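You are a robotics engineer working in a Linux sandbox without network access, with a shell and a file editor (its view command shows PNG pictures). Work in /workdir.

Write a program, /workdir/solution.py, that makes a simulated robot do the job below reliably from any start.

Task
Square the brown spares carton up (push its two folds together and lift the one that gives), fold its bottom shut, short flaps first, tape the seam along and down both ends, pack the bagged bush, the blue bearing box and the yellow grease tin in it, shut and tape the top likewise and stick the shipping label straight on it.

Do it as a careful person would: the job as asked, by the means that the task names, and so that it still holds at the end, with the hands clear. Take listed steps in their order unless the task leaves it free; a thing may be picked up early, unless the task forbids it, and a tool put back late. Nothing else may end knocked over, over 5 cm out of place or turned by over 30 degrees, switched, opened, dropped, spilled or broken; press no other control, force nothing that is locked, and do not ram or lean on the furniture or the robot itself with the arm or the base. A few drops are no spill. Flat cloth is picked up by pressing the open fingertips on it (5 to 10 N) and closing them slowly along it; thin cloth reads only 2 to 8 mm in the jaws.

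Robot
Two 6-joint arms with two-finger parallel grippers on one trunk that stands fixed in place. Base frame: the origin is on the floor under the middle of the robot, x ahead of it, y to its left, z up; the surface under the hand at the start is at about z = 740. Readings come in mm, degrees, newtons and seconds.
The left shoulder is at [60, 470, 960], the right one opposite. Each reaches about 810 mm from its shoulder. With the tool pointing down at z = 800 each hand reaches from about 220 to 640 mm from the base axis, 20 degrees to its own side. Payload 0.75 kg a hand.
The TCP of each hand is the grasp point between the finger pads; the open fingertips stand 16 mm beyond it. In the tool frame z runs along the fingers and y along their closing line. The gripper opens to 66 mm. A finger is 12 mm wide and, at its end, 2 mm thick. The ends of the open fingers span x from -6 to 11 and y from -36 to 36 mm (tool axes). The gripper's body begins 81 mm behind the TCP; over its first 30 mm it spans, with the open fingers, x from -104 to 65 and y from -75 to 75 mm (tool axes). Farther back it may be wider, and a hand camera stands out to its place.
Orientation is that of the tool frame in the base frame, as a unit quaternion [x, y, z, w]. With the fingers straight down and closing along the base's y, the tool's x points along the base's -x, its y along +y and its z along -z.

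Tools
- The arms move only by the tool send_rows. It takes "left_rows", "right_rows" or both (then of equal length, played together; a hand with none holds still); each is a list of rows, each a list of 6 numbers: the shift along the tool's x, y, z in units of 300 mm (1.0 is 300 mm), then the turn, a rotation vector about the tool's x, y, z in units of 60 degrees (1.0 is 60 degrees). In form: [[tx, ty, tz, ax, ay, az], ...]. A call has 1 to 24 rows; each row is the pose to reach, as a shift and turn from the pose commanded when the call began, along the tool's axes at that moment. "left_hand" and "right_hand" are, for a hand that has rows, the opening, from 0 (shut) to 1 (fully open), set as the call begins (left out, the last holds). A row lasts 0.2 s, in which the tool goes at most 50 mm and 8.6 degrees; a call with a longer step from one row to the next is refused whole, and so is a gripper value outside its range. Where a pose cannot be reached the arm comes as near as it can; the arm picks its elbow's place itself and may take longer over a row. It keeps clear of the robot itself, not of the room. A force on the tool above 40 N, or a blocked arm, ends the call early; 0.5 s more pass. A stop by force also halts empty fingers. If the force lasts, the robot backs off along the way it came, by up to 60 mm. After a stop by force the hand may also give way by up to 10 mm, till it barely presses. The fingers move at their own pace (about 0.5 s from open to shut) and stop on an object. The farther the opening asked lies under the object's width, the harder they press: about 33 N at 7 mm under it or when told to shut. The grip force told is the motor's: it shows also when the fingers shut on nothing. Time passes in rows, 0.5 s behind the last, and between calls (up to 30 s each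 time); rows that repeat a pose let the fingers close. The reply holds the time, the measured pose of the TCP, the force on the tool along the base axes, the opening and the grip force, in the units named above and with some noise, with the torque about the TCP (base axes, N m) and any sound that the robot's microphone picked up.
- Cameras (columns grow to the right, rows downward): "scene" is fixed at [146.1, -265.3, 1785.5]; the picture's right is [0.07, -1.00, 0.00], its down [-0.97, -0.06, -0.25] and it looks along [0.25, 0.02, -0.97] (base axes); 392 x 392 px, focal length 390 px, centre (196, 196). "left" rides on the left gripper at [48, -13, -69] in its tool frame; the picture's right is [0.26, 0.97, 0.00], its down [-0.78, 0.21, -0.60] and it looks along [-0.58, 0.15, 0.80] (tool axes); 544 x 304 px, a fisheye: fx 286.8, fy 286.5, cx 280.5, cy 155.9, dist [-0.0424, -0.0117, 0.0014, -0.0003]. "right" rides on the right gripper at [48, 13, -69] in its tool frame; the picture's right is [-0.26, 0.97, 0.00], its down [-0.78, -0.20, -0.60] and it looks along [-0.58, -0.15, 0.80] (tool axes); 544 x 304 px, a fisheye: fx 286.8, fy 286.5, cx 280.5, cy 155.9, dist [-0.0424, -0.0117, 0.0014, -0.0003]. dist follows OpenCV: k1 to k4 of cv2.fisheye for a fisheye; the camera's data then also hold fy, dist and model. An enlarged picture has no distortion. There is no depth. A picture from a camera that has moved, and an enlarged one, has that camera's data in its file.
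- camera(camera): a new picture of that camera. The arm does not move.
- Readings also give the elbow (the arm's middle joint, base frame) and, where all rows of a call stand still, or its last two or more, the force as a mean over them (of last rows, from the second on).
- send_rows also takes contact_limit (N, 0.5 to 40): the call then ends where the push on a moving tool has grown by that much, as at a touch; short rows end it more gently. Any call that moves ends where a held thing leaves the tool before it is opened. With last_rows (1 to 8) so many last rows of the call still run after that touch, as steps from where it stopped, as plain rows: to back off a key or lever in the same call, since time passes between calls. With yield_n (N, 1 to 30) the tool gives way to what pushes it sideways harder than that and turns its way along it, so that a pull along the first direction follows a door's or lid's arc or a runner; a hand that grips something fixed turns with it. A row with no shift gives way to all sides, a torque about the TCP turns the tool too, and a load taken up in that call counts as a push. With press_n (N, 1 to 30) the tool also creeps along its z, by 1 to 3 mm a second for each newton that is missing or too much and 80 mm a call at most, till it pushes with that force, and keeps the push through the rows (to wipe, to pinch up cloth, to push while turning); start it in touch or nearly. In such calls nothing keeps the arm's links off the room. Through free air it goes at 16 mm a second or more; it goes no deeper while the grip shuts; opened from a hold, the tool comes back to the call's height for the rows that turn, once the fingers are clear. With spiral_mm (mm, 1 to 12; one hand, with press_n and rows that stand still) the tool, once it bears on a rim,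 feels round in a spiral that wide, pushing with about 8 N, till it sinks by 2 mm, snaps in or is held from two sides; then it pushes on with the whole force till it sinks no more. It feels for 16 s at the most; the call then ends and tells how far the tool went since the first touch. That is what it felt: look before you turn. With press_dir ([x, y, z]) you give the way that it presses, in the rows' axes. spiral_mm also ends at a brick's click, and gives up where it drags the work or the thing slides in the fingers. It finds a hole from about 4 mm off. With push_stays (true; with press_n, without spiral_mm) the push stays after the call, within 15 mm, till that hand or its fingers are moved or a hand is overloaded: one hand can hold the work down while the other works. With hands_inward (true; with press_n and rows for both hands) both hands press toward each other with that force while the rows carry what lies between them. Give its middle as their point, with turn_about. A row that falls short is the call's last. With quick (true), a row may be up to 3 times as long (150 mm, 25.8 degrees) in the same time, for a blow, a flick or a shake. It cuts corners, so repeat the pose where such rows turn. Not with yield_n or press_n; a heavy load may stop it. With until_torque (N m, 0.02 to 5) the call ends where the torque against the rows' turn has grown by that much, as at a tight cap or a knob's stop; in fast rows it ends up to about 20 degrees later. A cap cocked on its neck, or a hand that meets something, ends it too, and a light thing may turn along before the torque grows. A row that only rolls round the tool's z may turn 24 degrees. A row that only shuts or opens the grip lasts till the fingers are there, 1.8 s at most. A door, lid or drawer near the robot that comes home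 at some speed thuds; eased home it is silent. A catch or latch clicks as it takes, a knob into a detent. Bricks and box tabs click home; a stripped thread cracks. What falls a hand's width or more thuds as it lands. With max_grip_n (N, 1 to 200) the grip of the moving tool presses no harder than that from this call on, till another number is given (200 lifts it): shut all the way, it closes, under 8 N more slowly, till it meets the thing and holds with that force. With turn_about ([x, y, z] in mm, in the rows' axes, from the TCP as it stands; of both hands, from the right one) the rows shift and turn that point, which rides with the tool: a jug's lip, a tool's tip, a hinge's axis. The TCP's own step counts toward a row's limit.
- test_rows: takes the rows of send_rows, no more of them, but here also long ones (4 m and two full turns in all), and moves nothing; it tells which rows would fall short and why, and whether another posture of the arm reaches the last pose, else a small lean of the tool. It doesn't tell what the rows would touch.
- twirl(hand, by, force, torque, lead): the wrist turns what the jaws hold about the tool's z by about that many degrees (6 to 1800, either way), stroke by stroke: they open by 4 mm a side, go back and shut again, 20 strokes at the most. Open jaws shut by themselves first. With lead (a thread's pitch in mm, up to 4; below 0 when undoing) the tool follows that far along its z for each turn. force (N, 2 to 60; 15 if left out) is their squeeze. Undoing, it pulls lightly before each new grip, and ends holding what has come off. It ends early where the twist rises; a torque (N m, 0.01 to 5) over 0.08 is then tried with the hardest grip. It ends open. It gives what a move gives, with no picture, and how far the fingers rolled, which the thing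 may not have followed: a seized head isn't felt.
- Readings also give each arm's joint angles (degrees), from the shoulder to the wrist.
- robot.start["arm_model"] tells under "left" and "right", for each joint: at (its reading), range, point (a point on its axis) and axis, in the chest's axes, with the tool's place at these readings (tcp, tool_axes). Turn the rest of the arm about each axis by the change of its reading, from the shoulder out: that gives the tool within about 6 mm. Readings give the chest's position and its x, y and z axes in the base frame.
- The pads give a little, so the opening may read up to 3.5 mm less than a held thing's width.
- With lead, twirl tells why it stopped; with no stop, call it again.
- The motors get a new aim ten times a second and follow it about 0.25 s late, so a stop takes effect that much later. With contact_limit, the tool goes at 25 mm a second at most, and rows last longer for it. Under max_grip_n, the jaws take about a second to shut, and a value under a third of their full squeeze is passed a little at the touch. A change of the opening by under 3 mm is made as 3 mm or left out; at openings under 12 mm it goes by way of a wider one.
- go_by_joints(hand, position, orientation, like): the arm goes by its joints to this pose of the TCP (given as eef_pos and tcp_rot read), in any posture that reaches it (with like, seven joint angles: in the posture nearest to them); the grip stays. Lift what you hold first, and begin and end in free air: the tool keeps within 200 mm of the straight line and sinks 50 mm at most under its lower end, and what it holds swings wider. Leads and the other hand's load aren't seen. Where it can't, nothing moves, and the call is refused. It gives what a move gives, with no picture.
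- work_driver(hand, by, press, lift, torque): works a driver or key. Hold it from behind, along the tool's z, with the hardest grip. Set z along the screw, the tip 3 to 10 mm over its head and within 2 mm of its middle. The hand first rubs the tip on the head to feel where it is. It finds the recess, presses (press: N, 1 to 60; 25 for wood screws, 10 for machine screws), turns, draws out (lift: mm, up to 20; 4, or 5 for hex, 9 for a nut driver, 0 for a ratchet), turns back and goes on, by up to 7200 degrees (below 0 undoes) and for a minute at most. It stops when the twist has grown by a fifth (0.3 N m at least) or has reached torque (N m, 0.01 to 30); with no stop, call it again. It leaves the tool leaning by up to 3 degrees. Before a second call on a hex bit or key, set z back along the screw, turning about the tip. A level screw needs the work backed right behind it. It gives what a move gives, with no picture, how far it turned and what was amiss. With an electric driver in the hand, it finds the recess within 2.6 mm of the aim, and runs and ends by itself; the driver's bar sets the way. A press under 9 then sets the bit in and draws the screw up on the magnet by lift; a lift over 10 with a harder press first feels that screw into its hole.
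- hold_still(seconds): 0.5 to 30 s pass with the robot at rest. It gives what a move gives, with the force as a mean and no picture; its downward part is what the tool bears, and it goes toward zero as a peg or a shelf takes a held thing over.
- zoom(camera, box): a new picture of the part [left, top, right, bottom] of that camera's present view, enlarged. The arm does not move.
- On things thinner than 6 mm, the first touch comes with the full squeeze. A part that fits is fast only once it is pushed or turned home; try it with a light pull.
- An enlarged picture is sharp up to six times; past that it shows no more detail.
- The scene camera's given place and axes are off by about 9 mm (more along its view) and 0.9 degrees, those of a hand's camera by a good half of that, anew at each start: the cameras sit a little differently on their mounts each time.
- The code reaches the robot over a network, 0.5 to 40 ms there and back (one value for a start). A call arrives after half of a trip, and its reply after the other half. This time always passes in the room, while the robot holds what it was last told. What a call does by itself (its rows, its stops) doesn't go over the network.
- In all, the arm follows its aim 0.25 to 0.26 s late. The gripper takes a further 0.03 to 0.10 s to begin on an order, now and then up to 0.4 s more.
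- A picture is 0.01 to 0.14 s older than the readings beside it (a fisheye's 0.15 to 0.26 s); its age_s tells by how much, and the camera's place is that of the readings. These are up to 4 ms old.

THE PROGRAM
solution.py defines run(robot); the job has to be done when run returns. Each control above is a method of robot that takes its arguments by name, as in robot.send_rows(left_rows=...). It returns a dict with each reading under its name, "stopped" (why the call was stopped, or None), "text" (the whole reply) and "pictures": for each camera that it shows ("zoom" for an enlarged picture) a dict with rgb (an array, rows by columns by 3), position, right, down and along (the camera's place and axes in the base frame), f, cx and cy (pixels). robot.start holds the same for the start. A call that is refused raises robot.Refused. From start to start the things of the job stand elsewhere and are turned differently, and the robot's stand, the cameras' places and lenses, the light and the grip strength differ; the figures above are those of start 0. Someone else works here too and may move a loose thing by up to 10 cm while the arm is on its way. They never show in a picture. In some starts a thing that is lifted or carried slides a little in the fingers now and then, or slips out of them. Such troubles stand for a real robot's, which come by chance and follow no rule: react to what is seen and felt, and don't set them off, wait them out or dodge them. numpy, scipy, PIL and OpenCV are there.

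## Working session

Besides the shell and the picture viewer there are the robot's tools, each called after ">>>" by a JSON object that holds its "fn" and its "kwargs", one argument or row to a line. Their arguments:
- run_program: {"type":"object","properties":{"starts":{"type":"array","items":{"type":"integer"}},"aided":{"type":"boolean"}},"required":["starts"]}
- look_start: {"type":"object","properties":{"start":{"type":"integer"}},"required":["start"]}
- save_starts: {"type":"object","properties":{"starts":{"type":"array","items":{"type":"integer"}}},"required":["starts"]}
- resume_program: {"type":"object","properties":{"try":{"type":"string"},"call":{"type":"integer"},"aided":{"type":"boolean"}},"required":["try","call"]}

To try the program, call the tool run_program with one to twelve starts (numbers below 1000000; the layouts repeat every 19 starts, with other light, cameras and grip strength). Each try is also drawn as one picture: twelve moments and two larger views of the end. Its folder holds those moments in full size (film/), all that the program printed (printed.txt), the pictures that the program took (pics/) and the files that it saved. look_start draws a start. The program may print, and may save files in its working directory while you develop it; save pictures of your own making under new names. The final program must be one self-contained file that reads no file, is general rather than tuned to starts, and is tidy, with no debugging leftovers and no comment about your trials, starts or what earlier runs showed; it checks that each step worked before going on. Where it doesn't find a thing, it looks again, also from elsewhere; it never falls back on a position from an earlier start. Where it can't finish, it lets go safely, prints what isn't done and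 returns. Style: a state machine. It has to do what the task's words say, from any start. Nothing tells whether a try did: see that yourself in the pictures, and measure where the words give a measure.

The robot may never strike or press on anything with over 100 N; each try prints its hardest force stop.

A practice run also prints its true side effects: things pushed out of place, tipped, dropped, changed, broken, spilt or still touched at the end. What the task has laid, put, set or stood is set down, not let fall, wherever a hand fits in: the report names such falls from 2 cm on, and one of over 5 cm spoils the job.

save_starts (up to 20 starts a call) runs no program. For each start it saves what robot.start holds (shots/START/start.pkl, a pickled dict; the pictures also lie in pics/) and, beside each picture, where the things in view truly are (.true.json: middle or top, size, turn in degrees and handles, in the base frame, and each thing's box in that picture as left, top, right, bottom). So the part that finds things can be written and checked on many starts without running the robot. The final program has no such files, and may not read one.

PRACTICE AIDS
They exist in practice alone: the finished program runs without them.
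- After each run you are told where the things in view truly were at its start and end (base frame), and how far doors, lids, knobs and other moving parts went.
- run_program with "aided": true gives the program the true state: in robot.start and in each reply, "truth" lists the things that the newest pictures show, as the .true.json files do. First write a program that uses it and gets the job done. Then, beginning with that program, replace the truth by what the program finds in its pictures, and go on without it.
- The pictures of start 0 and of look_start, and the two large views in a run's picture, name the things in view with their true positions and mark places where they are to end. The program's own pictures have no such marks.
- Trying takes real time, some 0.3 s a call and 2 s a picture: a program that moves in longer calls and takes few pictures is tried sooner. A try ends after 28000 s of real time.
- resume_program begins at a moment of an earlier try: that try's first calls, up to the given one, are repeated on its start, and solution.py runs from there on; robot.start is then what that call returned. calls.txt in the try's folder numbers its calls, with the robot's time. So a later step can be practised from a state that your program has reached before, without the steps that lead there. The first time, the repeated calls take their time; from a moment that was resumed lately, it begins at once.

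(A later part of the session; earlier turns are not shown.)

>>> {"fn": "run_program", "kwargs": {
  "starts": [13,14],
  "aided": true
}}

```text
start 13: the program ran to its end; ended at 655 s after 367 calls; force stops 0; side effects: none; picture: runs/056_start13/film.png
truly, at the start (base frame, mm): brown spares carton middle [370.0, -145.0, 742.0], turned -90.0 degrees; bagged bush middle [369.0, 117.0, 760.0], turned 138.0 degrees; brown spares carton inside top [325.0, -145.0, 828.0], turned -90.0 degrees; blue bearing box middle [284.0, 238.0, 751.0], turned -159.0 degrees; yellow grease tin middle [261.0, 49.0, 755.0], turned -103.0 degrees; shipping label middle [500.0, 80.0, 815.0], turned -90.0 degrees; label feeder middle [526.0, 80.0, 777.0], turned -90.0 degrees; brown spares carton left bottom flap middle [280.0, -110.0, 749.0], turned to 0.0 degrees (shut 90.0, open 0.0); brown spares carton left wall middle [370.0, -110.0, 749.0], turned to 2.0 degrees (shut 90.0, open 0.0); brown spares carton front bottom flap middle [276.0, -145.0, 742.0], turned to 0.0 degrees (shut 90.0, open 0.0); brown spares carton left top flap middle [460.0, -110.0, 749.0], turned to 0.0 degrees (shut 90.0, open 0.0); brown spares carton back bottom flap middle [276.0, -315.0, 752.0], turned to 0.0 degrees (shut 90.0, open 0.0); brown spares carton back wall middle [370.0, -315.0, 752.0], turned to 178.0 degrees (shut 90.0, open 0.0); brown spares carton front top flap middle [464.0, -145.0, 742.0], turned to 0.0 degrees (shut 90.0, open 0.0); brown spares carton back top flap middle [464.0, -315.0, 752.0], turned to 0.0 degrees (shut 90.0, open 0.0)
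truly, at the end (base frame, mm): brown spares carton middle [247.0, -227.0, 876.0], turned -58.0 degrees; bagged bush middle [369.0, 117.0, 760.0], turned 138.0 degrees; brown spares carton inside top [321.0, -180.0, 921.0], turned -58.0 degrees; blue bearing box middle [284.0, 238.0, 751.0], turned -159.0 degrees; yellow grease tin middle [261.0, 49.0, 755.0], turned -103.0 degrees; shipping label middle [500.0, 80.0, 815.0], turned -90.0 degrees; red tape gun middle [438.0, -542.0, 769.0], turned 11.0 degrees
truly, parts that move: brown spares carton left bottom flap turns from 90 (shut) to 0 (open) degrees: 0 at the start, 0 to 172 on the way, 92.6 at the end; brown spares carton left wall turns from 90 (shut) to 0 (open) degrees: 2 at the start, 2 to 135 on the way, 87.7 at the end; brown spares carton front bottom flap turns from 90 (shut) to 0 (open) degrees: 0 at the start, 0 to 90.3 on the way, 52.2 at the end; brown spares carton left top flap turns from 90 (shut) to 0 (open) degrees: 0 at the start, -0.7 to 1.7 on the way, 0.7 at the end; brown spares carton back bottom flap turns from 90 (shut) to 0 (open) degrees: 0 at the start, 0 to 65 on the way, 21 at the end; brown spares carton back wall turns from 90 (shut) to 0 (open) degrees: 178 at the start, 45 to 178 on the way, 92.3 at the end; brown spares carton front top flap turns from 90 (shut) to 0 (open) degrees: 0 at the start, -4.8 to 4.8 on the way, 0.9 at the end; brown spares carton back top flap turns from 90 (shut) to 0 (open) degrees: 0 at the start, -2.7 to 17.5 on the way, 6.9 at the end
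tape: stopped in row 14 (left hand): the held thing left the tool; the commanded pose is now the measured one
tape: stopped in row 4 (left hand): the held thing left the tool; the commanded pose is now the measured one
tape: stopped in row 20 (right hand): the arm was blocked; the commanded pose is now the measured one
check_tape: the tape does not hold
check_tape: the tape does not hold
check_tape: the tape does not hold
check_tape: the tape does not hold
Not done: shut and tape its bottom; pack the bagged bush; pack the blue bearing box; pack the yellow grease tin; shut and tape its top; stick the label on

start 14: the program ran to its end; ended at 227 s after 142 calls; force stops 0; side effects: none; picture: runs/056_start14/film.png
truly, at the start (base frame, mm): brown spares carton middle [402.0, -238.0, 742.0], turned -99.0 degrees; bagged bush middle [594.0, -177.0, 760.0], turned 57.0 degrees; brown spares carton inside top [358.0, -231.0, 828.0], turned -99.0 degrees; blue bearing box middle [340.0, -8.0, 751.0], turned 168.0 degrees; yellow grease tin middle [468.0, 214.0, 755.0], turned 127.0 degrees; shipping label middle [540.0, 14.0, 815.0], turned -103.0 degrees; brown spares carton left wall middle [407.0, -203.0, 749.0], turned to 2.0 degrees (shut 90.0, open 0.0); brown spares carton back wall middle [376.0, -406.0, 752.0], turned to 178.0 degrees (shut 90.0, open 0.0); brown spares carton front top flap middle [495.0, -252.0, 742.0], turned to 0.0 degrees (shut 90.0, open 0.0); brown spares carton left top flap middle [496.0, -217.0, 749.0], turned to 0.0 degrees (shut 90.0, open 0.0); brown spares carton back top flap middle [469.0, -420.0, 752.0], turned to 0.0 degrees (shut 90.0, open 0.0); brown spares carton front bottom flap middle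 [309.0, -224.0, 742.0], turned to 0.0 degrees (shut 90.0, open 0.0); brown spares carton left bottom flap middle [318.0, -190.0, 749.0], turned to 0.0 degrees (shut 90.0, open 0.0); brown spares carton back bottom flap middle [283.0, -392.0, 752.0], turned to 0.0 degrees (shut 90.0, open 0.0); label feeder middle [565.0, 8.0, 777.0], turned -103.0 degrees; carton leaflet middle [787.0, -298.0, 873.0], turned -92.0 degrees
truly, at the end (base frame, mm): brown spares carton middle [371.0, -179.0, 742.0], turned -81.0 degrees; bagged bush middle [594.0, -177.0, 760.0], turned 57.0 degrees; brown spares carton inside top [327.0, -186.0, 828.0], turned -81.0 degrees; blue bearing box middle [302.0, 44.0, 751.0], turned 105.0 degrees; yellow grease tin middle [468.0, 214.0, 755.0], turned 127.0 degrees; shipping label middle [540.0, 14.0, 815.0], turned -103.0 degrees; cross divider middle [485.0, 568.0, 768.0], turned 0.0 degrees; divider stand middle [433.0, 640.0, 753.0], turned -90.0 degrees; red tape gun middle [463.0, -631.0, 769.0], turned 19.0 degrees
truly, parts that move: brown spares carton left wall turns from 90 (shut) to 0 (open) degrees: 2 at the start, 2 to 82.5 on the way, 23.6 at the end; brown spares carton back wall turns from 90 (shut) to 0 (open) degrees: 178 at the start, 97.5 to 178 on the way, 156.4 at the end; brown spares carton front top flap turns from 90 (shut) to 0 (open) degrees: 0 at the start, 0 to 0.2 on the way, 0.2 at the end; brown spares carton left top flap turns from 90 (shut) to 0 (open) degrees: 0 at the start, 0 to 0 on the way, 0 at the end; brown spares carton back top flap turns from 90 (shut) to 0 (open) degrees: 0 at the start, 0 to 0 on the way, 0 at the end; brown spares carton front bottom flap turns from 90 (shut) to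 0 (open) degrees: 0 at the start, 0 to 0.2 on the way, 0.2 at the end; brown spares carton left bottom flap turns from 90 (shut) to 0 (open) degrees: 0 at the start, 0 to 0.3 on the way, 0.3 at the end; brown spares carton back bottom flap turns from 90 (shut) to 0 (open) degrees: 0 at the start, 0 to 0 on the way, 0 at the end
make_room: the jaws missed the blue bearing box
square: the carton springs back from square
square: the carton springs back from square
square: the carton springs back from square
square: the carton springs back from square
Not done: square the carton; shut and tape its bottom; pack the bagged bush; pack the blue bearing box; pack the yellow grease tin; shut and tape its top; stick the label on
```

```bash
cd /workdir && grep -vE "^CHOSE" runs/056_start13/log.txt | cut -c1-200 | head -190
```

```text
== survey #0 t 0
   GUN [ 432. -547.] 10 err [-1.8  3.2 -0. ]
   ITEM bagged [365. 119.] err [-4.2  1.9] 0 z [740.0, 780.0] tilt 0
   ITEM blue b [280. 241.] err [-4.1  2.9] 0 z [740.0, 762.0] tilt 0
   ITEM yellow [257.  51.] err [-4.1  1.5] 0 z [740.0, 770.0] tilt 0
== make_room #22 t 16
STANCE plan [ 355. -185.] 29 17
PLAN [ 365.9 -141.9    0.1] -> [ 365.9 -141.9    0.1] 90 room, cost (34, 50)
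   gun -35 (340, -580, 960) 71 41
== square #25 t 18
   folds [  3.1 126.6   4.2] [   2.6 -283.4   14.3]
   20N [  2.3 126.2   4.1] [   3.2 -282.1   30.3]
   up [ -3.5 122.7   4. ] [   2.7 -273.5   76.9]
#41 80 l p [367 -93 760] e [ 0.9  1.3 -0.3] F [-2  5  0] w 36.1 q [ 56  57  63  34  32 -58]
#41 80 r p [ 368 -377  921] e [ 2.   1.  -0.9] F [-1 -4  8] w 36.1 q [ 30   7 113 -23  73 -51]
#46 pressed r p [ 367 -225  873] e [ 0.7  2.4 -1.3] F [ -1 -11  26] w 36.1 q [ 48  29  90 -20  83 -36]
TUBE [ 363.9 -220.1    0.    83.6]
   TRUTH  carton@[ 368 -222  742] y-90.0 t0 pe gun@[ 399 -566  769] y10.0 t0
== stand_up #51 t 68
#57 squeeze l p [364 -91 868] e [ 2.8 -1.4  4.9] F [-2 13  1] w 0.0 q [ 52  44  85 -74 -40 -38]
#57 squeeze r p [ 361 -371  858] e [-1.3  0.2 -1.2] F [  1 -10  -1] w 50.4 q [-20  36 136  82  86 -63]
#59 turned l p [324 -48 909] e [ 3.5 -0.1  5.9] F [-4  8  1] w 0.0 q [ 52  31 102 -69 -40  46]
#59 turned r p [ 449 -297  896] e [-1.2 -2.9 -1.6] F [  2 -10   0] w 50.4 q [  1  46  82  58 104  63]
== fold_shorts #62 t 89
   STANCE [ 354.4 -186.4] 30.2 share 0.96 400
   stance err [-1.9  2.4  0.2]
   TRUTH  carton@[ 282 -231  876] y-60.0 t90 pe gun@[ 399 -566  769] y10.0 t0
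#71 shorts l p [ 319 -133  945] e [-4.3 -1.1 -0.4] F [-2  3  3] w 30.0 q [69 39 61 -9 38 13]
#71 shorts r p [ 386 -243  941] e [ 0.8 -3.4 -2.5] F [2 0 6] w 30.2 q [ 27  11 100  15  69  83]
== crease_shorts #72 t 107
   STANCE [ 351.7 -182. ] 30.5 share 0.96 400
   stance err [-1.8  4.   0.5]
   TRUTH  carton@[ 280 -228  876] y-60.0 t90 pe gun@[ 399 -566  769] y10.0 t0
#78 down r p [301 -98 923] e [-5.5  0.8 -1.7] F [-1  2  5] w 65.8 q [57 20 89 -1 70 27]
#81 pinch r p [296 -79 911] e [ 1.8 -0.8 -1.2] F [-1 -4  0] w 6.7 q [59 24 86 -1 69 29]
   STANCE [ 353.6 -174.7] 32.1 share 0.93 400
   stance err [-1.6  1.3  0.1]
   TRUTH  carton@[ 282 -221  876] y-58.0 t90 pe gun@[ 399 -566  769] y10.0 t0
#87 down r p [ 407 -257  922] e [ 0.3 -3.4 -3.1] F [ 0 -1  4] w 65.5 q [32 14 98 -1 67  0]
  STOP #89 stopped in row 2 (right hand): the held thing left the tool; the commanded pose is now the measured one
#90 pinch r p [ 417 -273  912] e [-1.5  0.1 -0.4] F [1 0 0] w 6.7 q [29 15 99 -1 65 -2]
== ready_gun #91 t 141
   STANCE [ 353.8 -180.3] 33.4 share 0.94 400
   stance err [-1.5  1.4  0.4]
   TRUTH  carton@[ 283 -228  876] y-57.0 t90 pe gun@[ 399 -566  769] y10.0 t0
   GUN [ 433. -547.] 10 err [-1.6  3.2  0. ]
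   gun -35 (340, -580, 960) 71 40
== fold_longs #96 t 147
   STANCE [ 353.8 -180.4] 33.4 share 0.94 400
   stance err [-1.5  1.4  0.4]
   TRUTH  carton@[ 283 -228  876] y-57.0 t90 pe gun@[ 399 -566  769] y10.0 t0
#105 longs l p [ 395 -136  956] e [34.1 17.6  8.2] F [ 6  0 14] w 0.0 q [ 64  46  49 -11  40  14]
#105 longs r p [ 314 -164  944] e [-1.3 -3.1 -0.2] F [-7 -6 15] w 0.0 q [  24   18  110   61   78 -128]
#109 hold l p [305 -94 931] e [  2.7   8.5 -17.1] F [0 0 3] w 66.1 q [ 70  31  79 -19  29  26]
#109 hold r p [ 300 -231 1023] e [-1.1 -0.7 -1.3] F [2 1 0] w 0.0 q [  15    5  112   56   91 -121]
== take_gun #109 t 167
   GUN [ 433. -547.] 10
   gun -35 (340, -580, 960) 71 40
#117 at r p [ 367 -588  759] e [ 0.5 -2.7  1.4] F [-4  1  6] w 44.8 q [-35  22 144 117  26  21]
== tape #122 t 196
   gun in hand: roller [ -3.7  -3.5 -16.9]
   INHAND mid [ 3.5  7.1 -3.2] handle [ 3.5  6.2 -3.4] roller~ [ 3.6  8.5 -2.8] w 21.8 28.2
# 127 [-165.7  -60.   -35. ] [0. 0.] roller [  -2.4 -166.6  -58.4] w 21.8 felt 0.1 L [  7. 103. 178.]
# 128 [-141.7  -60.   -35. ] [0. 0.] roller [  -2.7 -143.7  -56.9] w 21.8 felt -0.2 L [  7. 103. 178.]
# 129 [-135.7  -60.   -35. ] [5. 0.] roller [  -0.8 -124.1  -53.2] w 21.8 felt 1.1 L [  7. 103. 177.]
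# 130 [-130.7  -60.   -35. ] [5. 0.] roller [  -1.2 -120.9  -54. ] w 21.8 felt 2.0 L [  9. 103. 177.]
# 131 [-125.7  -60.   -35. ] [5. 0.] roller [  -2.1 -118.5  -54.1] w 21.8 felt 2.7 L [  9. 103. 177.]
# 132 [-125.7  -60.   -35. ] [7.5 0. ] roller [  -2.5 -117.9  -54.7] w 21.8 felt 3.8 L [  9. 103. 177.]
# 133 [-125.7  -60.   -35. ] [9.4 0. ] roller [  -3.  -116.3  -54.3] w 22.1 felt 5.0 L [  9. 103. 177.]
# 134 [-125.7  -40.   -35. ] [9.4 0. ] roller [  -3.1 -109.3  -32. ] w 22.4 felt 4.3 L [  9. 103. 177.]
# 135 [-125.7  -20.   -35. ] [9.4 0. ] roller [  -3.3 -108.8  -12.3] w 22.4 felt 4.1 L [  9. 103. 177.]
# 136 [-125.7   -4.   -35. ] [9.4 0. ] roller [  -4.4 -107.5    3.3] w 22.7 felt 4.0 L [  9. 103. 177.]
# 138 [-107.   19.   10.] [0. 0.] roller [   4.7 -109.4   27.8] w 21.8 felt -0.1 L [  9. 103. 176.]
# 139 [-107.   14.   10.] [ 0. -8.] roller [  -2.9 -109.9   15.8] w 21.8 felt -0.3 L [  9. 103. 176.]
# 140 [10.  15.8 18. ] [ 0. -8.] roller [ -6.9 -75.4  14.3] w 23.5 felt -11.8 L [  7. 104. 175.]
  STOP #142 stopped in row 14 (left hand): the held thing left the tool; the commanded pose is now the measured one
TROUBLE tape stopped in row 14 (left hand): the held thing left the tool; the commanded pose is now the measured one | order:249 < play:303 < move:278 < run:1617 < tape:2039
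#148 down r p [ 371 -581  761] e [4.9 4.8 2.7] F [-4  2  8] w 21.8 q [-34  23 144 117  27  21]
== check_tape #153 t 271
   STANCE [ 273.1 -109.7] -5.7 share 0.76 400
   stance err [-0.9 -2.8  0.3]
   TRUTH  carton@[188 -98 876] y-96.0 t90 pe gun@[ 410 -558  769] y10.0 t0
TAPE [0. 0. 0.]
== ready_gun #161 t 279
   STANCE [ 273.1 -109.6] -5.6 share 0.76 400
   stance err [-1.  -2.6  0.4]
   TRUTH  carton@[188 -98 876] y-96.0 t90 pe gun@[ 410 -558  769] y10.0 t0
ASTRAY [-35.  105.6   0.    0.    0.  -34.6]
#170 squeeze l p [287  29 904] e [2.6 0.  0.9] F [-1 17  0] w 0.0 q [ 48  22 121 -67 -48  -8]
#170 squeeze r p [ 261 -251  898] e [ 1.4 -0.3 -2.6] F [ -2 -14   0] w 49.8 q [ 11   3 155  96  61  25]
#171 turned l p [299 -60 924] e [6.1 1.7 1.6] F [-7 14  0] w 0.0 q [ 55  29 102 -72 -39   6]
#171 turned r p [ 422 -310  917] e [-1.3 -1.5 -3.6] F [  4 -11   0] w 49.8 q [ 0 34 95 54 96 45]
== ready_gun #174 t 303
   STANCE [ 353.6 -188.6] 28.6 share 0.84 400
   stance err [-1.5  3.8  0.6]
   TRUTH  carton@[ 280 -232  876] y-62.0 t90 pe gun@[ 410 -558  769] y10.0 t0
   GUN [ 443. -539.] 10 err [-2.1  3.1  0.3]
   gun -35 (340, -580, 960) 70 42
== fold_longs #181 t 312
   STANCE [ 353.6 -188.5] 28.6 share 0.82 400
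   stance err [-1.4  3.8  0.6]
   TRUTH  carton@[ 280 -232  876] y-62.0 t90 pe gun@[ 410 -558  769] y10.0 t0
#191 longs l p [ 415 -134  962] e [52.3 26.9 14.8] F [ 7  5 16] w 0.0 q [61 44 53 -7 31  6]
#191 longs r p [ 319 -172  956] e [ 1.6 -5.7 11.5] F [-17 -13  31] w 0.0 q [  23   14  114   63   75 -128]
#195 hold l p [314 -96 930] e [  5.4   9.3 -17.6] F [ 2 -1  4] w 66.1 q [ 68  30  83 -14  20  18]
#195 hold r p [ 298 -231 1026] e [0.4 2.4 1.5] F [2 1 0] w 0.0 q [  15    1  116   58   87 -120]
== take_gun #195 t 333
   GUN [ 443. -539.] 10 err [-1.8  3.   0.4]
   gun -35 (340, -580, 960) 70 42
#201 at r p [ 377 -580  759] e [-0.1 -2.   1.4] F [-5  1 10] w 45.1 q [-33  23 144 118  26  21]
== tape #206 t 360
   gun in hand: roller [ 0.5 -1.3 -3.1]
   INHAND mid [ 3.   5.6 -1.7] handle [ 2.4  5.9 -1.7] roller~ [ 4.1  5.2 -1.8] w 21.8 28.0
# 211 [-165.7  -60.   -35. ] [0. 0.] roller [  -0.6 -165.5  -60.5] w 21.8 felt -0.1 L [  7. 103. 183.]
# 212 [-141.7  -60.   -35. ] [0. 0.] roller [   0.1 -143.5  -59.4] w 21.8 felt -0.3 L [  7. 103. 183.]
# 213 [-135.7  -60.   -35. ] [5. 0.] roller [  -0.  -120.1  -54.5] w 21.8 felt 0.6 L [  6. 104. 176.]
# 214 [-130.7  -60.   -35. ] [5. 0.] roller [  -0.3 -119.8  -55.5] w 21.8 felt 1.6 L [  6. 104. 176.]
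# 215 [-125.7  -60.   -35. ] [5. 0.] roller [   0.4 -119.8  -56.6] w 21.8 felt 2.3 L [  6. 104. 176.]
# 216 [-125.7  -60.   -35. ] [7.5 0. ] roller [   0.2 -117.5  -55.2] w 21.8 felt 4.2 L [  7. 105. 175.]
# 217 [-125.7  -60.   -35. ] [8.9 0. ] roller [   0.3 -116.3  -54.6] w 21.8 felt 4.7 L [  7. 105. 175.]
# 218 [-125.7  -40.   -35. ] [9.8 0. ] roller [  -1.  -112.2  -36.1] w 22.4 felt 5.6 L [  8. 105. 175.]
# 219 [-125.7  -20.   -35. ] [9.8 0. ] roller [  -1.3 -111.3  -15.1] w 22.4 felt 4.9 L [  8. 105. 175.]
# 220 [-125.7   -4.   -35. ] [9.8 0. ] roller [  -1.9 -109.9    0.6] w 22.4 felt 5.6 L [  8. 105. 175.]
# 222 [-107.   19.   10.] [0. 0.] roller [   1.  -107.6   22.4] w 21.8 felt -0.1 L [  8. 105. 176.]
# 223 [-107.   14.   10.] [ 0. -8.] roller [  -4.1 -106.    11.8] w 21.8 felt -0.1 L [  8. 105. 176.]
# 224 [10.  11.8 18. ] [ 0. -8.] roller [-8.6  0.9 -1.5] w 21.8 felt -1.7 L [ 11. 104. 176.]
  STOP #226 stopped in row 4 (left hand): the held thing left the tool; the commanded pose is now the measured one
TROUBLE tape stopped in row 4 (left hand): the held thing left the tool; the commanded pose is now the measured one | order:249 < play:303 < move:278 < run:1617 < tape:2039
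#232 down r p [ 385 -576  765] e [7.9 2.8 6.6] F [-2  1  0] w 21.8 q [-32  22 143 116  25  25]
== check_tape #237 t 432
   STANCE [ 297.8 -178.9] 23.3 share 0.68 400
   stance err [-3.7  1.8  0.3]
   TRUTH  carton@[ 222 -213  876] y-67.0 t90 pe gun@[ 427 -553  769] y11.0 t0
TAPE [0. 0. 0.]
== ready_gun #245 t 442
   STANCE [ 297.8 -179. ] 23.2 share 0.72 400
   stance err [-3.8  1.7  0.2]
   TRUTH  carton@[ 222 -213  876] y-67.0 t90 pe gun@[ 427 -553  769] y11.0 t0
ASTRAY [-47.1  33.    0.    0.    0.   -5.8]
#254 squeeze l p [246 -52 906] e [ 0.4 -1.5  2.7] F [-7 16  0] w 0.0 q [ 67  24 115 -25 -31  17]
#254 squeeze r p [ 351 -312  901] e [-0.4 -2.1 -1. ] F [ 10 -14  -2] w 49.8 q [ -4  16 128  64  74   6]
#255 turned l p [294 -63 928] e [ 2.5 -0.9  4.7] F [-7 13  1] w 0.0 q [ 62  25 107 -40 -28  30]
#255 turned r p [ 421 -313  921] e [-0.8 -2.6 -0.7] F [  3 -10   0] w 49.8 q [ -2  25 107  59  83  16]
== ready_gun #258 t 466
   STANCE [ 357.3 -187.7] 29.4 share 0.70 400
   stance err [-3.1  1.9  0.4]
   TRUTH  carton@[ 285 -230  876] y-61.0 t90 pe gun@[ 427 -553  769] y11.0 t0
   GUN [ 460. -534.] 11 err [-2.   2.9 -0.3]
   gun -35 (340, -580, 960) 69 41
== fold_longs #265 t 477
   STANCE [ 356.9 -187.9] 29.5 share 0.69 400
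   stance err [-3.6  1.9  0.5]
   TRUTH  carton@[ 285 -230  876] y-61.0 t90 pe gun@[ 427 -553  769] y11.0 t0
#274 longs l p [ 400 -141  953] e [34.5 18.9  5.6] F [ 5  2 11] w 0.0 q [63 45 53 -7 32  8]
#274 longs r p [ 326 -167  954] e [ 5.4 -1.3  9.9] F [-4 -3 22] w 0.0 q [  23   16  112   63   76 -129]
#278 hold l p [ 315 -100  943] e [ 5.1  5.5 -4.4] F [ 1  0 13] w 66.1 q [ 68  30  82 -17  20  18]
#278 hold r p [ 302 -233 1020] e [ 0.4  0.8 -4.4] F [3 1 0] w 0.0 q [  14    3  115   57   88 -121]
== take_gun #278 t 500
   GUN [ 460. -533.] 11
   gun -35 (340, -580, 960) 69 42
#286 at r p [ 394 -575  759] e [-0.8 -2.3  0.9] F [-3  1  2] w 45.1 q [-30  24 141 119  25  23]
== tape #291 t 530
   gun in hand: roller [ -1.7  -2.6 -13.7]
   INHAND mid [ 2.5  5.5 -1.6] handle [ 2.8  4.5 -2.6] roller~ [ 2.   6.9 -0.1] w 21.8 27.9
# 296 [-165.7  -60.   -35. ] [0. 0.] roller [  -1.1 -168.   -58.4] w 21.8 felt -0.2 L [  7.  98. 202.]
# 297 [-141.7  -60.   -35. ] [0. 0.] roller [  -2.3 -145.9  -57.2] w 21.8 felt 0.4 L [  7.  98. 202.]
# 298 [-135.7  -60.   -35. ] [5. 0.] roller [  -1.3 -136.2  -56. ] w 21.8 felt 3.3 L [  7.  98. 202.]
# 299 [-135.7  -60.   -35. ] [7.5 0. ] roller [  -1.2 -129.7  -55. ] w 22.1 felt 4.0 L [  7.  98. 202.]
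# 300 [-135.7  -60.   -35. ] [9.1 0. ] roller [  -1.4 -127.5  -54.5] w 22.1 felt 4.7 L [  7.  97. 203.]
# 301 [-135.7  -60.   -35. ] [9.9 0. ] roller [  -3.  -124.5  -53.7] w 22.4 felt 4.8 L [  7.  97. 203.]
# 302 [-135.7  -40.   -35. ] [9.9 0. ] roller [  -5.2 -121.6  -35.4] w 22.7 felt 4.7 L [  7.  97. 203.]
# 303 [-135.7  -20.   -35. ] [9.9 0. ] roller [  -3.6 -121.2  -14.5] w 22.7 felt 4.5 L [  7.  97. 203.]
# 304 [-135.7   -4.   -35. ] [9.9 0. ] roller [  -3.7 -121.4    2.1] w 22.7 felt 4.5 L [  7.  97. 203.]
# 306 [-118.8   19.    10. ] [0. 0.] roller [   3.5 -124.    24.7] w 21.8 felt 0.0 L [  7.  97. 203.]
# 307 [-118.8   14.    10. ] [ 0. -8.] roller [  -5.8 -122.    10.4] w 21.8 felt 0.2 L [  7.  97. 203.]
  STOP #308 stopped in row 20 (right hand): the arm was blocked; the commanded pose is now the measured one
TROUBLE tape stopped in row 20 (right hand): the arm was blocked; the commanded pose is now the measured one | order:249 < play:303 < move:278 < go:1575 < run:1615 < tape:2039
#314 down r p [ 399 -565  760] e [4.6 7.7 2.4] F [-4  1  7] w 21.8 q [-28  24 141 119  25  24]
== check_tape #319 t 598
   STANCE [ 317.3 -182.7] 32.3 share 0.79 400
   stance err [-3.7  0.3  0.3]
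   TRUTH  carton@[ 247 -227  876] y-58.0 t90 pe gun@[ 438 -542  769] y11.0 t0
TAPE [0. 0. 0.]
TROUBLE check_tape the tape does not hold | expect:113 < check_tape:2072
== check_tape #331 t 613
   STANCE [ 317.3 -182.6] 32.3 share 0.78 400
   stance err [-3.7  0.4  0.3]
   TRUTH  carton@[ 247 -227  876] y-58.0 t90 pe gun@[ 438 -542  769] y11.0 t0
TAPE [0. 0. 0.]
TROUBLE check_tape the tape does not hold | expect:113 < check_tape:2072
```

```bash
cd /workdir && grep -vE "^CHOSE" runs/056_start14/log.txt | cut -c1-200 | head -120
```

```text
== survey #0 t 0
   GUN [ 493. -608.] 19 err [-2.   1.9 -0.3]
   ITEM bagged [ 591. -178.] err [-2.5 -0.7] 0 z [740.0, 780.0] tilt 0
   ITEM blue b [337.  -9.] err [-3.3 -0.7] 1 z [740.0, 762.0] tilt 0
   ITEM yellow [466. 215.] err [-1.6  1.2] 0 z [740.0, 770.0] tilt 0
== make_room #15 t 8
STANCE plan [ 385. -185.] 31 31
PLAN [ 398.8 -237.2   -8.7] -> [ 375. -220.    0.] 45 room, cost (16, 144)
   gun -35 (340, -580, 960) 45 39
   ITEM blue b [337.  -8.] err [-3.3 -0.3] 0 z [740.0, 762.0] tilt 0
CARRY right blue bearing box 83 [ 79.  38.  77. -24.  57.  77.] [ 34.   9.  90.  17.  64. -47.]
CARRY right blue bearing box 30 [ 57.  24.  98.   8.  44. -26.] [ 61.  42.  66.  12.  60. -48.]
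ASIDE blue bearing box right [336.7  -8.3] [300.  44.]
   ITEM blue b [337. -10.] err [-3.  -1.9] 1 z [740.0, 762.0] tilt 0
#25 at r p [339  -7 766] e [1.8 2.7 1.7] F [-1 -1  1] w 66.0 q [ 57  44  83   8  39 -27]
TROUBLE make_room the jaws missed the blue bearing box | expect:113 < grasp_item:1683 < carry:1868 < set_aside:1881 < make_room:1935
== make_room #29 t 32
STANCE plan [ 385. -185.] 31 31
PLAN [ 398.7 -237.2   -8.7] -> [ 375. -220.    0.] 45 room, cost (16, 144)
   gun -35 (340, -580, 960) 45 39
   ITEM blue b [423.  42.] err [-3.2 -0. ] 0 z [740.0, 762.0] tilt 0
CARRY right blue bearing box 83 [ 79.  38.  77. -24.  57.  77.] [ 34.   9.  90.  17.  64. -47.]
CARRY left blue bearing box 25 [ 60.  34.  80. -15.  55.  50.] [ 60.  27.  95.   3.  44. -19.]
ASIDE blue bearing box left [422.8  42. ] [300.  44.]
   ITEM blue b [424.  43.] err [-2.2  0.6] 0 z [740.0, 762.0] tilt 0
#38 at l p [427  41 769] e [ 2.6 -1.9  4.7] F [ 0 -1  1] w 66.0 q [ 54  49  72 -15  46  45]
#43 down l p [301  41 769] e [ 0.7 -2.2  8.2] F [-2  6 16] w 51.3 q [ 60  36  97   5  31 -21]
== make_room #45 t 54
STANCE plan [ 385. -185.] 31 31
PLAN [ 398.7 -237.2   -8.7] -> [ 375. -220.   10.] 45 room, cost (21, 136)
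   gun -35 (340, -580, 960) 45 39
#54 dragged l p [ 290 -149  767] e [ 4.   5.3 -3.2] F [1 0 3] w 66.0 q [ 74  62  50 -17  41  30]
#54 dragged r p [ 410 -408  769] e [-4.  -3.5  0.6] F [-8 -2 20] w 65.7 q [ 10  24 119   0  38  -2]
== make_room #60 t 78
STANCE plan [ 385. -185.] 31 31
PLAN [ 376.5 -219.8    9.4] -> [ 376.5 -219.8    9.4] 45 room, cost (20, 55)
   gun -35 (340, -580, 960) 45 39
== square #62 t 78
   folds [  1.1 125.7   4.3] [  -2.3 -284.8   13.8]
   20N [  1.5 124.8   3.9] [  -2.9 -284.2   29.7]
   up [  0.8 123.5   4.4] [  -1.7 -272.1   75.1]
#78 80 l p [ 363 -128  759] e [ 1.6  2.5 -0.9] F [-1  5  0] w 36.0 q [ 61  62  53  18  33 -34]
#78 80 r p [ 406 -407  920] e [-1.5  2.5 -1.4] F [ 0 -2  6] w 36.0 q [ 23   8 111 -25  69 -64]
#83 pressed r p [ 363 -237  858] e [-20.6  24.5 -16.8] F [0 0 0] w 36.0 q [ 48  27  97 -21  76 -44]
TUBE [ 368.  -177.9    9.3   26.9]
   TRUTH  carton@[ 371 -178  742] y-81.0 t0 pe gun@[ 463 -631  769] y19.0 t0
TROUBLE square the carton springs back from square | expect:113 < square:1958
== square #88 t 127
TUBE [ 368.1 -177.8    9.4   26.7]
   TRUTH  carton@[ 371 -178  742] y-81.0 t0 pe gun@[ 463 -631  769] y19.0 t0
#96 80 l p [346 -52 763] e [-0.9 -2.8  3.1] F [ 2 -2 -2] w 36.0 q [ 58  48  83  37  20 -57]
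#96 80 r p [ 389 -323  916] e [-3.5  5.4 -5.2] F [-2 -1  0] w 36.0 q [ 36  13 104 -22  75 -55]
#101 pressed r p [ 343 -157  855] e [-25.1  22.5 -19.4] F [0 0 1] w 36.0 q [ 56  36  82 -18  85 -40]
TUBE [ 368.1 -178.3    9.3   26.1]
   TRUTH  carton@[ 371 -178  742] y-81.0 t0 pe gun@[ 463 -631  769] y19.0 t0
TROUBLE square the carton springs back from square | expect:113 < square:1958
== square #106 t 160
TUBE [ 368.2 -178.2    9.3   26. ]
   TRUTH  carton@[ 371 -178  742] y-81.0 t0 pe gun@[ 463 -631  769] y19.0 t0
#114 80 l p [345 -52 764] e [-2.1 -3.2  3.7] F [ 2 -4 -1] w 36.0 q [ 58  48  83  38  21 -57]
#114 80 r p [ 389 -323  917] e [-3.3  5.9 -4.6] F [-2 -1  0] w 36.0 q [ 36  13 104 -22  75 -55]
#119 pressed r p [ 344 -159  854] e [-24.9  21.5 -20.8] F [-1 -1  1] w 36.0 q [ 56  36  82 -18  84 -40]
TUBE [ 368.  -178.8    9.3   25.6]
   TRUTH  carton@[ 371 -179  742] y-81.0 t0 pe gun@[ 463 -631  769] y19.0 t0
TROUBLE square the carton springs back from square | expect:113 < square:1958
== square #124 t 193
TUBE [ 368.1 -178.7    9.2   25.4]
   TRUTH  carton@[ 371 -179  742] y-81.0 t0 pe gun@[ 463 -631  769] y19.0 t0
#132 80 l p [346 -53 763] e [-1.4 -3.   3.5] F [ 3 -4 -2] w 36.0 q [ 58  48  83  37  21 -57]
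#132 80 r p [ 390 -323  917] e [-2.3  5.7 -4.6] F [0 0 0] w 36.0 q [ 35  13 105 -22  75 -56]
#137 pressed r p [ 342 -159  854] e [-26.3  21.6 -20.7] F [-1 -1  1] w 36.0 q [ 56  36  82 -18  85 -40]
TUBE [ 367.7 -179.2    9.3   25.2]
   TRUTH  carton@[ 371 -179  742] y-81.0 t0 pe gun@[ 463 -631  769] y19.0 t0
TROUBLE square the carton springs back from square | expect:113 < square:1958
END t 227 calls 142 ['square the carton', 'shut and tape its bottom', 'pack the bagged bush', 'pack the blue bearing box', 'pack the yellow grease tin', 'shut and tape its top', 'stick the label on'] 
```

View /workdir/runs/056_start13/film.png

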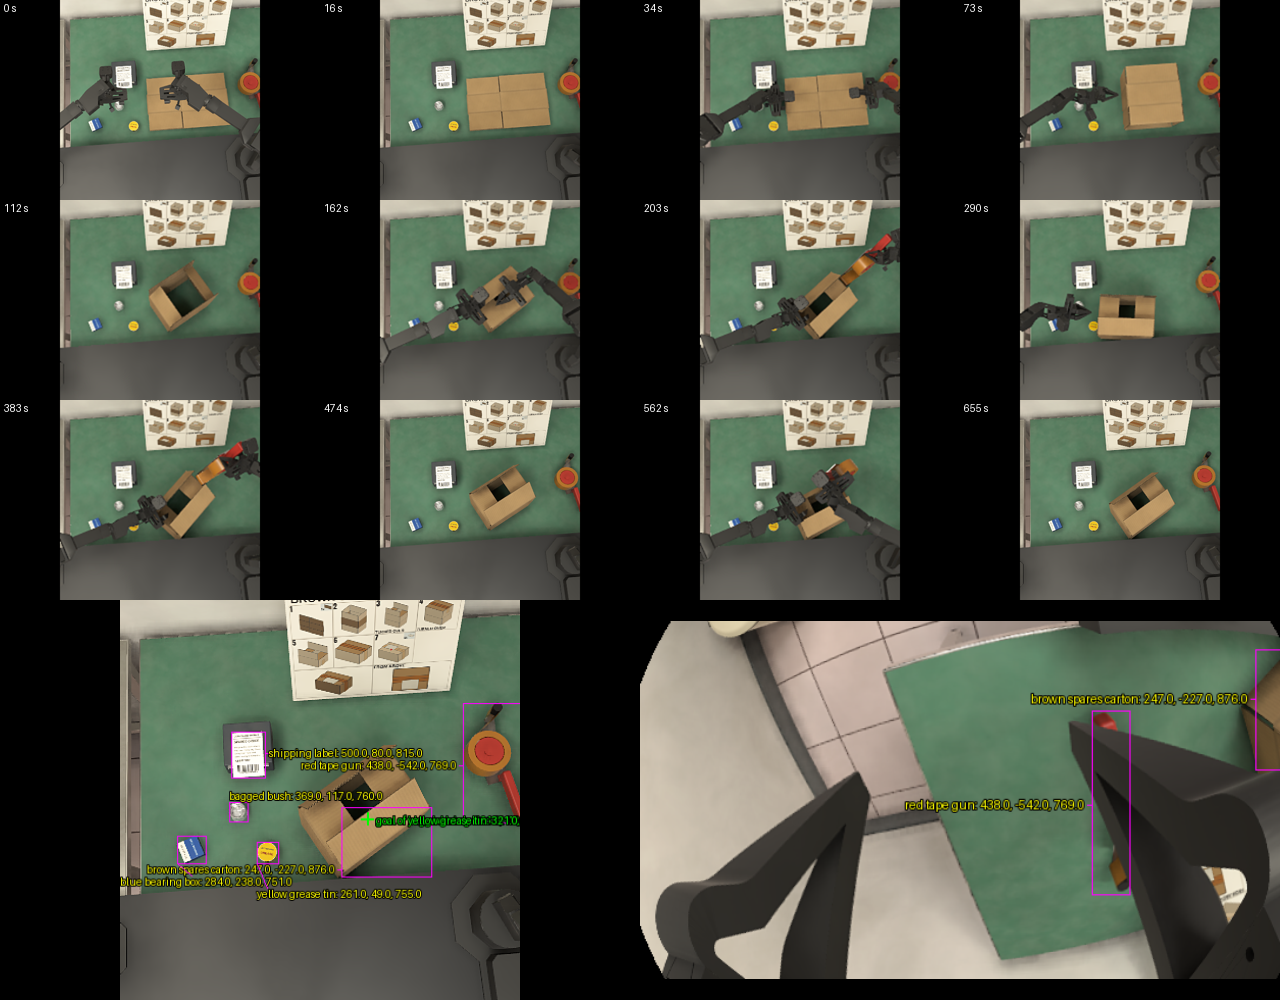

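```bash
cd /workdir && ls old/* | head -80; grep -l "long" old/*/*.py; grep -n "longs\|hold" runs/0[3-5]*/log.txt | cut -c1-170 | head -50; grep CHOSE runs/056_start13/log.txt | head -20
```

```text
old/dev_1:
base.py
cache.py
dry.py
e1.py
e10.py
e11.py
e12.py
e13.py
e14.py
e15.py
e16.py
e17.py
e18.py
e19.py
e2.py
e20.py
e21.py
e22.py
e23.py
e24.py
e25.py
e3.py
e4.py
e5.py
e6.py
e7.py
e8.py
e9.py
harness.py
lay.py
lib.py
mk.sh
mont.py
old
p1_geo.py
p2_arm.py
p3_see.py
p4_cal.py
p5_plan.py
p6_act.py
p7_pack.py
rep.sh
t1.py
t10.py
t11.py
t2.py
t3.py
t4.py
t5.py
t6.py
t7.py
t8.py
t9.py
vis.py

old/dev_2:
base.py
cache.py
dry.py
e1.py
e10.py
e11.py
e12.py
e13.py
e14.py
e15.py
e16.py
e17.py
e18.py
e19.py
e2.py
e20.py
e21.py
e22.py
e23.py
e24.py
e25.py
e26.py
e3.py
old/dev_1/base.py
old/dev_1/e13.py
old/dev_1/e8.py
old/dev_1/e9.py
old/dev_1/harness.py
old/dev_1/p1_geo.py
old/dev_1/p3_see.py
old/dev_1/p6_act.py
old/dev_1/t4.py
old/dev_1/vis.py
old/dev_2/base.py
old/dev_2/e13.py
old/dev_2/e8.py
old/dev_2/e9.py
old/dev_2/harness.py
old/dev_2/p1_geo.py
old/dev_2/p3_see.py
old/dev_2/p5_find.py
old/dev_2/p7_act.py
old/dev_2/t4.py
old/dev_2/vis.py
old/dev_3/p1_geo.py
old/dev_3/p3_see.py
old/dev_3/p4_plan.py
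old/dev_3/p6_find.py
old/dev_3/p7_act.py
old/dev_3/p8_tool.py
old/dev_3/p9_job.py
runs/034_start13/log.txt:35:#81 longs l p [ 331 -175  944] e [-0.6  1.8 -1.3] [0.3 0.1 0.2] F [ 0 -1  8] w 0.0 q [ 70  43  62 -27  19  31]
runs/034_start13/log.txt:36:#81 longs r p [ 375 -177  946] e [ 0.3 -0.1 -0.7] [-0.2 -0.1  0.1] F [ 2  0 12] w 0.0 q [  22   21   98   50   77 -117]
runs/034_start13/log.txt:45:    rig.move({'left': ways['left'][5:2:-1] + [hold(-50, 40, 95), hold(-14, 80, 80)]}, step=25, push={'left': NO_PUSH})
runs/035_start13/log.txt:4:#81 longs l p [ 329 -176  945] e [-2.7  1.  -1. ] [0.4 0.2 0.2] F [ 1 -4  7] w 0.0 q [ 71  43  62 -27  19  31]
runs/035_start13/log.txt:5:#81 longs r p [ 374 -177  946] e [-0.7  0.  -1.2] [ 0.1 -0.1  0. ] F [ 2  0 13] w 0.0 q [  22   21   98   50   77 -117]
runs/035_start13/log.txt:6:#85 hold l p [304 -99 946] e [-3.  -0.1  0.2] [-0.2  0.3 -0.2] F [-2  0 11] w 66.1 q [ 70  27  91 -54   8  59]
runs/035_start13/log.txt:7:#85 hold r p [ 415 -247 1046] e [-0.3 -1.4 -0.9] [-0.6  0.2  0.1] F [ 0  0 -2] w 0.0 q [  12   18   82   46   97 -109]
runs/036_start13/log.txt:3:#80 longs l p [ 360 -111  938] e [12.6  9.6 -9.6] [ 1.3 -0.2  0.9] F [1 1 4] w 0.0 q [ 56  42  60  35  45 -55]
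runs/036_start13/log.txt:4:#80 longs r p [ 310 -157  942] e [-1.9 -2.7 -7.4] [-1.   0.9  0.3] F [1 0 4] w 0.0 q [ 44  -3 124  29  31 -48]
runs/036_start13/log.txt:6:#84 hold l p [ 340  -90 1019] e [ 0.5 -0.   0.8] [-0.2  0.4 -0.1] F [0 2 2] w 65.5 q [ 66  24  80 -16  22  24]
runs/036_start13/log.txt:7:#84 hold r p [ 300 -228 1033] e [ 4.9 -4.7  4.4] [ 0.8  1.6 -4.9] F [ 0 -1 -2] w 0.0 q [ 34 -21 124  24  49 -42]
runs/037_start13/log.txt:9:#83 longs l p [ 361 -148  946] e [-0.6  1.2 -1.4] [ 0.6  0.2 -0.2] F [ 1 -1  9] w 0.0 q [66 43 58 -9 30 12]
runs/037_start13/log.txt:10:#83 longs r p [ 316 -156  945] e [ 0.8 -0.8 -1.2] [-0.2 -0.1 -0.1] F [-2 -2 12] w 0.0 q [  27   16  110   58   72 -121]
runs/037_start13/log.txt:12:#88 hold l p [307 -93 945] e [ 2.1  3.4 -2. ] [ 0.5 -0.   0. ] F [ 1 -1 12] w 66.1 q [ 69  28  85 -21  19  26]
runs/037_start13/log.txt:13:#88 hold r p [ 297 -221 1026] e [-1.7  3.   0.1] [-0.4 -0.2  0.1] F [2 2 0] w 0.0 q [  19    1  112   52   85 -115]
runs/040_start13/log.txt:3:#81 longs l p [ 360 -149  946] e [-1.   0.6 -1.3] [ 0.5  0.1 -0.2] F [0 0 8] w 0.0 q [ 66  43  58 -10  29  12]
runs/040_start13/log.txt:4:#81 longs r p [ 317 -155  945] e [ 1.4  0.5 -1. ] [-0.  -0.3 -0.2] F [-2 -1 12] w 0.0 q [  27   16  110   58   72 -121]
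runs/040_start13/log.txt:5:#85 hold l p [307 -93 945] e [ 2.4  3.4 -1.9] [ 0.5 -0.   0.2] F [ 0 -1 12] w 66.1 q [ 69  28  85 -22  19  26]
runs/040_start13/log.txt:6:#85 hold r p [ 297 -221 1027] e [-1.4  2.9  0.8] [-0.5 -0.3  0. ] F [2 1 0] w 0.0 q [  19    1  112   52   85 -115]
runs/040_start13/log.txt:9:CHECKPOINT longs call 86 t 120.8
runs/056_start13/log.txt:59:== fold_longs #96 t 147
runs/056_start13/log.txt:64:#105 longs l p [ 395 -136  956] e [34.1 17.6  8.2] F [ 6  0 14] w 0.0 q [ 64  46  49 -11  40  14]
runs/056_start13/log.txt:65:#105 longs r p [ 314 -164  944] e [-1.3 -3.1 -0.2] F [-7 -6 15] w 0.0 q [  24   18  110   61   78 -128]
runs/056_start13/log.txt:66:#109 hold l p [305 -94 931] e [  2.7   8.5 -17.1] F [0 0 3] w 66.1 q [ 70  31  79 -19  29  26]
runs/056_start13/log.txt:67:#109 hold r p [ 300 -231 1023] e [-1.1 -0.7 -1.3] F [2 1 0] w 0.0 q [  15    5  112   56   91 -121]
runs/056_start13/log.txt:116:== fold_longs #181 t 312
runs/056_start13/log.txt:121:#191 longs l p [ 415 -134  962] e [52.3 26.9 14.8] F [ 7  5 16] w 0.0 q [61 44 53 -7 31  6]
runs/056_start13/log.txt:122:#191 longs r p [ 319 -172  956] e [ 1.6 -5.7 11.5] F [-17 -13  31] w 0.0 q [  23   14  114   63   75 -128]
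runs/056_start13/log.txt:123:#195 hold l p [314 -96 930] e [  5.4   9.3 -17.6] F [ 2 -1  4] w 66.1 q [ 68  30  83 -14  20  18]
runs/056_start13/log.txt:124:#195 hold r p [ 298 -231 1026] e [0.4 2.4 1.5] F [2 1 0] w 0.0 q [  15    1  116   58   87 -120]
runs/056_start13/log.txt:173:== fold_longs #265 t 477
runs/056_start13/log.txt:178:#274 longs l p [ 400 -141  953] e [34.5 18.9  5.6] F [ 5  2 11] w 0.0 q [63 45 53 -7 32  8]
runs/056_start13/log.txt:179:#274 longs r p [ 326 -167  954] e [ 5.4 -1.3  9.9] F [-4 -3 22] w 0.0 q [  23   16  112   63   76 -129]
runs/056_start13/log.txt:180:#278 hold l p [ 315 -100  943] e [ 5.1  5.5 -4.4] F [ 1  0 13] w 66.1 q [ 68  30  82 -17  20  18]
runs/056_start13/log.txt:181:#278 hold r p [ 302 -233 1020] e [ 0.4  0.8 -4.4] F [3 1 0] w 0.0 q [  14    3  115   57   88 -121]
runs/056_start13/log.txt:211:TROUBLE check_tape the tape does not hold | expect:113 < check_tape:2072
runs/056_start13/log.txt:219:TROUBLE check_tape the tape does not hold | expect:113 < check_tape:2072
runs/056_start13/log.txt:227:TROUBLE check_tape the tape does not hold | expect:113 < check_tape:2072
runs/056_start13/log.txt:235:TROUBLE check_tape the tape does not hold | expect:113 < check_tape:2072
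CHOSE right look_from.make [150.    0.3   0.5  -1. ] 5 [65. 40. 40.  6. 88.  2.]
CHOSE right look_from.make [90.   0.3 -0.5 -1. ] 6 [  7. -14. 117. -16.  82.  15.]
CHOSE right look_from.make [30.   0.4  0.  -1. ] 5 [-42. -14. 120.  28.  76.   3.]
CHOSE left square_carton.<lambda> [] 26 [ 52.  31.  80.  19.  49. -49.]
CHOSE right square_carton.<lambda> [] 29 [  1.  -4. 121.  -1.  62. -88.]
CHOSE turn (28, (22, -15, 90), array([ 50.,  33.,  91., -82., -40., -28.])) (43, (-73.0, 15, 15, 1), array([-25.,  21., 136.,  77.,  89., -50.]))
CHOSE left fold_short_flaps.make [40.  1.] 22 [ 70.  16.  79. -10.  44.  14.]
CHOSE right fold_short_flaps.make [15. -1.] 19 [15. 10. 79. 14. 94. 76.]
CHOSE right crease_short_flap.make [1.] 17 [60. 20. 70. -1. 89. 30.]
CHOSE right crease_short_flap.make [1.] 14 [28. 10. 85. -1. 84. -4.]
CHOSE right look_from.make [30.   0.4  0.  -1. ] 5 [-42. -13. 120.  28.  76.   3.]
CHOSE both 70 (20, array([57., 39., 38., -1., 57.,  0.])) (24, array([  18.,   -7.,  117.,   58.,   92., -114.]))
CHOSE right look_from.make [30.   0.4  0.  -1. ] 5 [-42. -13. 120.  28.  76.   3.]
CHOSE left look_from.make [ 0.   0.6 -1.1 -0.7] 2 [ 66. -13. 125.  -1.  27. -13.]
CHOSE right look_from.make [180.    0.8   0.9  -0.7] 4 [ 58. -60. 151.  -8.  50. -13.]
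CHOSE turn (19, (22, -15, 45), array([ 45.,   9., 122., -80., -47.,   7.])) (33, (0.0, 23, 23, 1), array([  4., -17., 153.,  79.,  66.,  48.]))
CHOSE right look_from.make [60.   0.4  0.  -1. ] 5 [-31. -11. 114.  18.  78. -11.]
CHOSE both 78 (30, array([56., 40., 40.,  5., 50., -7.])) (24, array([  18.,  -11.,  121.,   59.,   89., -112.]))
CHOSE right look_from.make [60.   0.4  0.  -1. ] 5 [-31. -10. 114.  18.  78. -11.]
CHOSE left look_from.make [ 0.   0.4 -0.9 -0.7] 3 [ 73.   0. 106.   0.  38. -12.]
```

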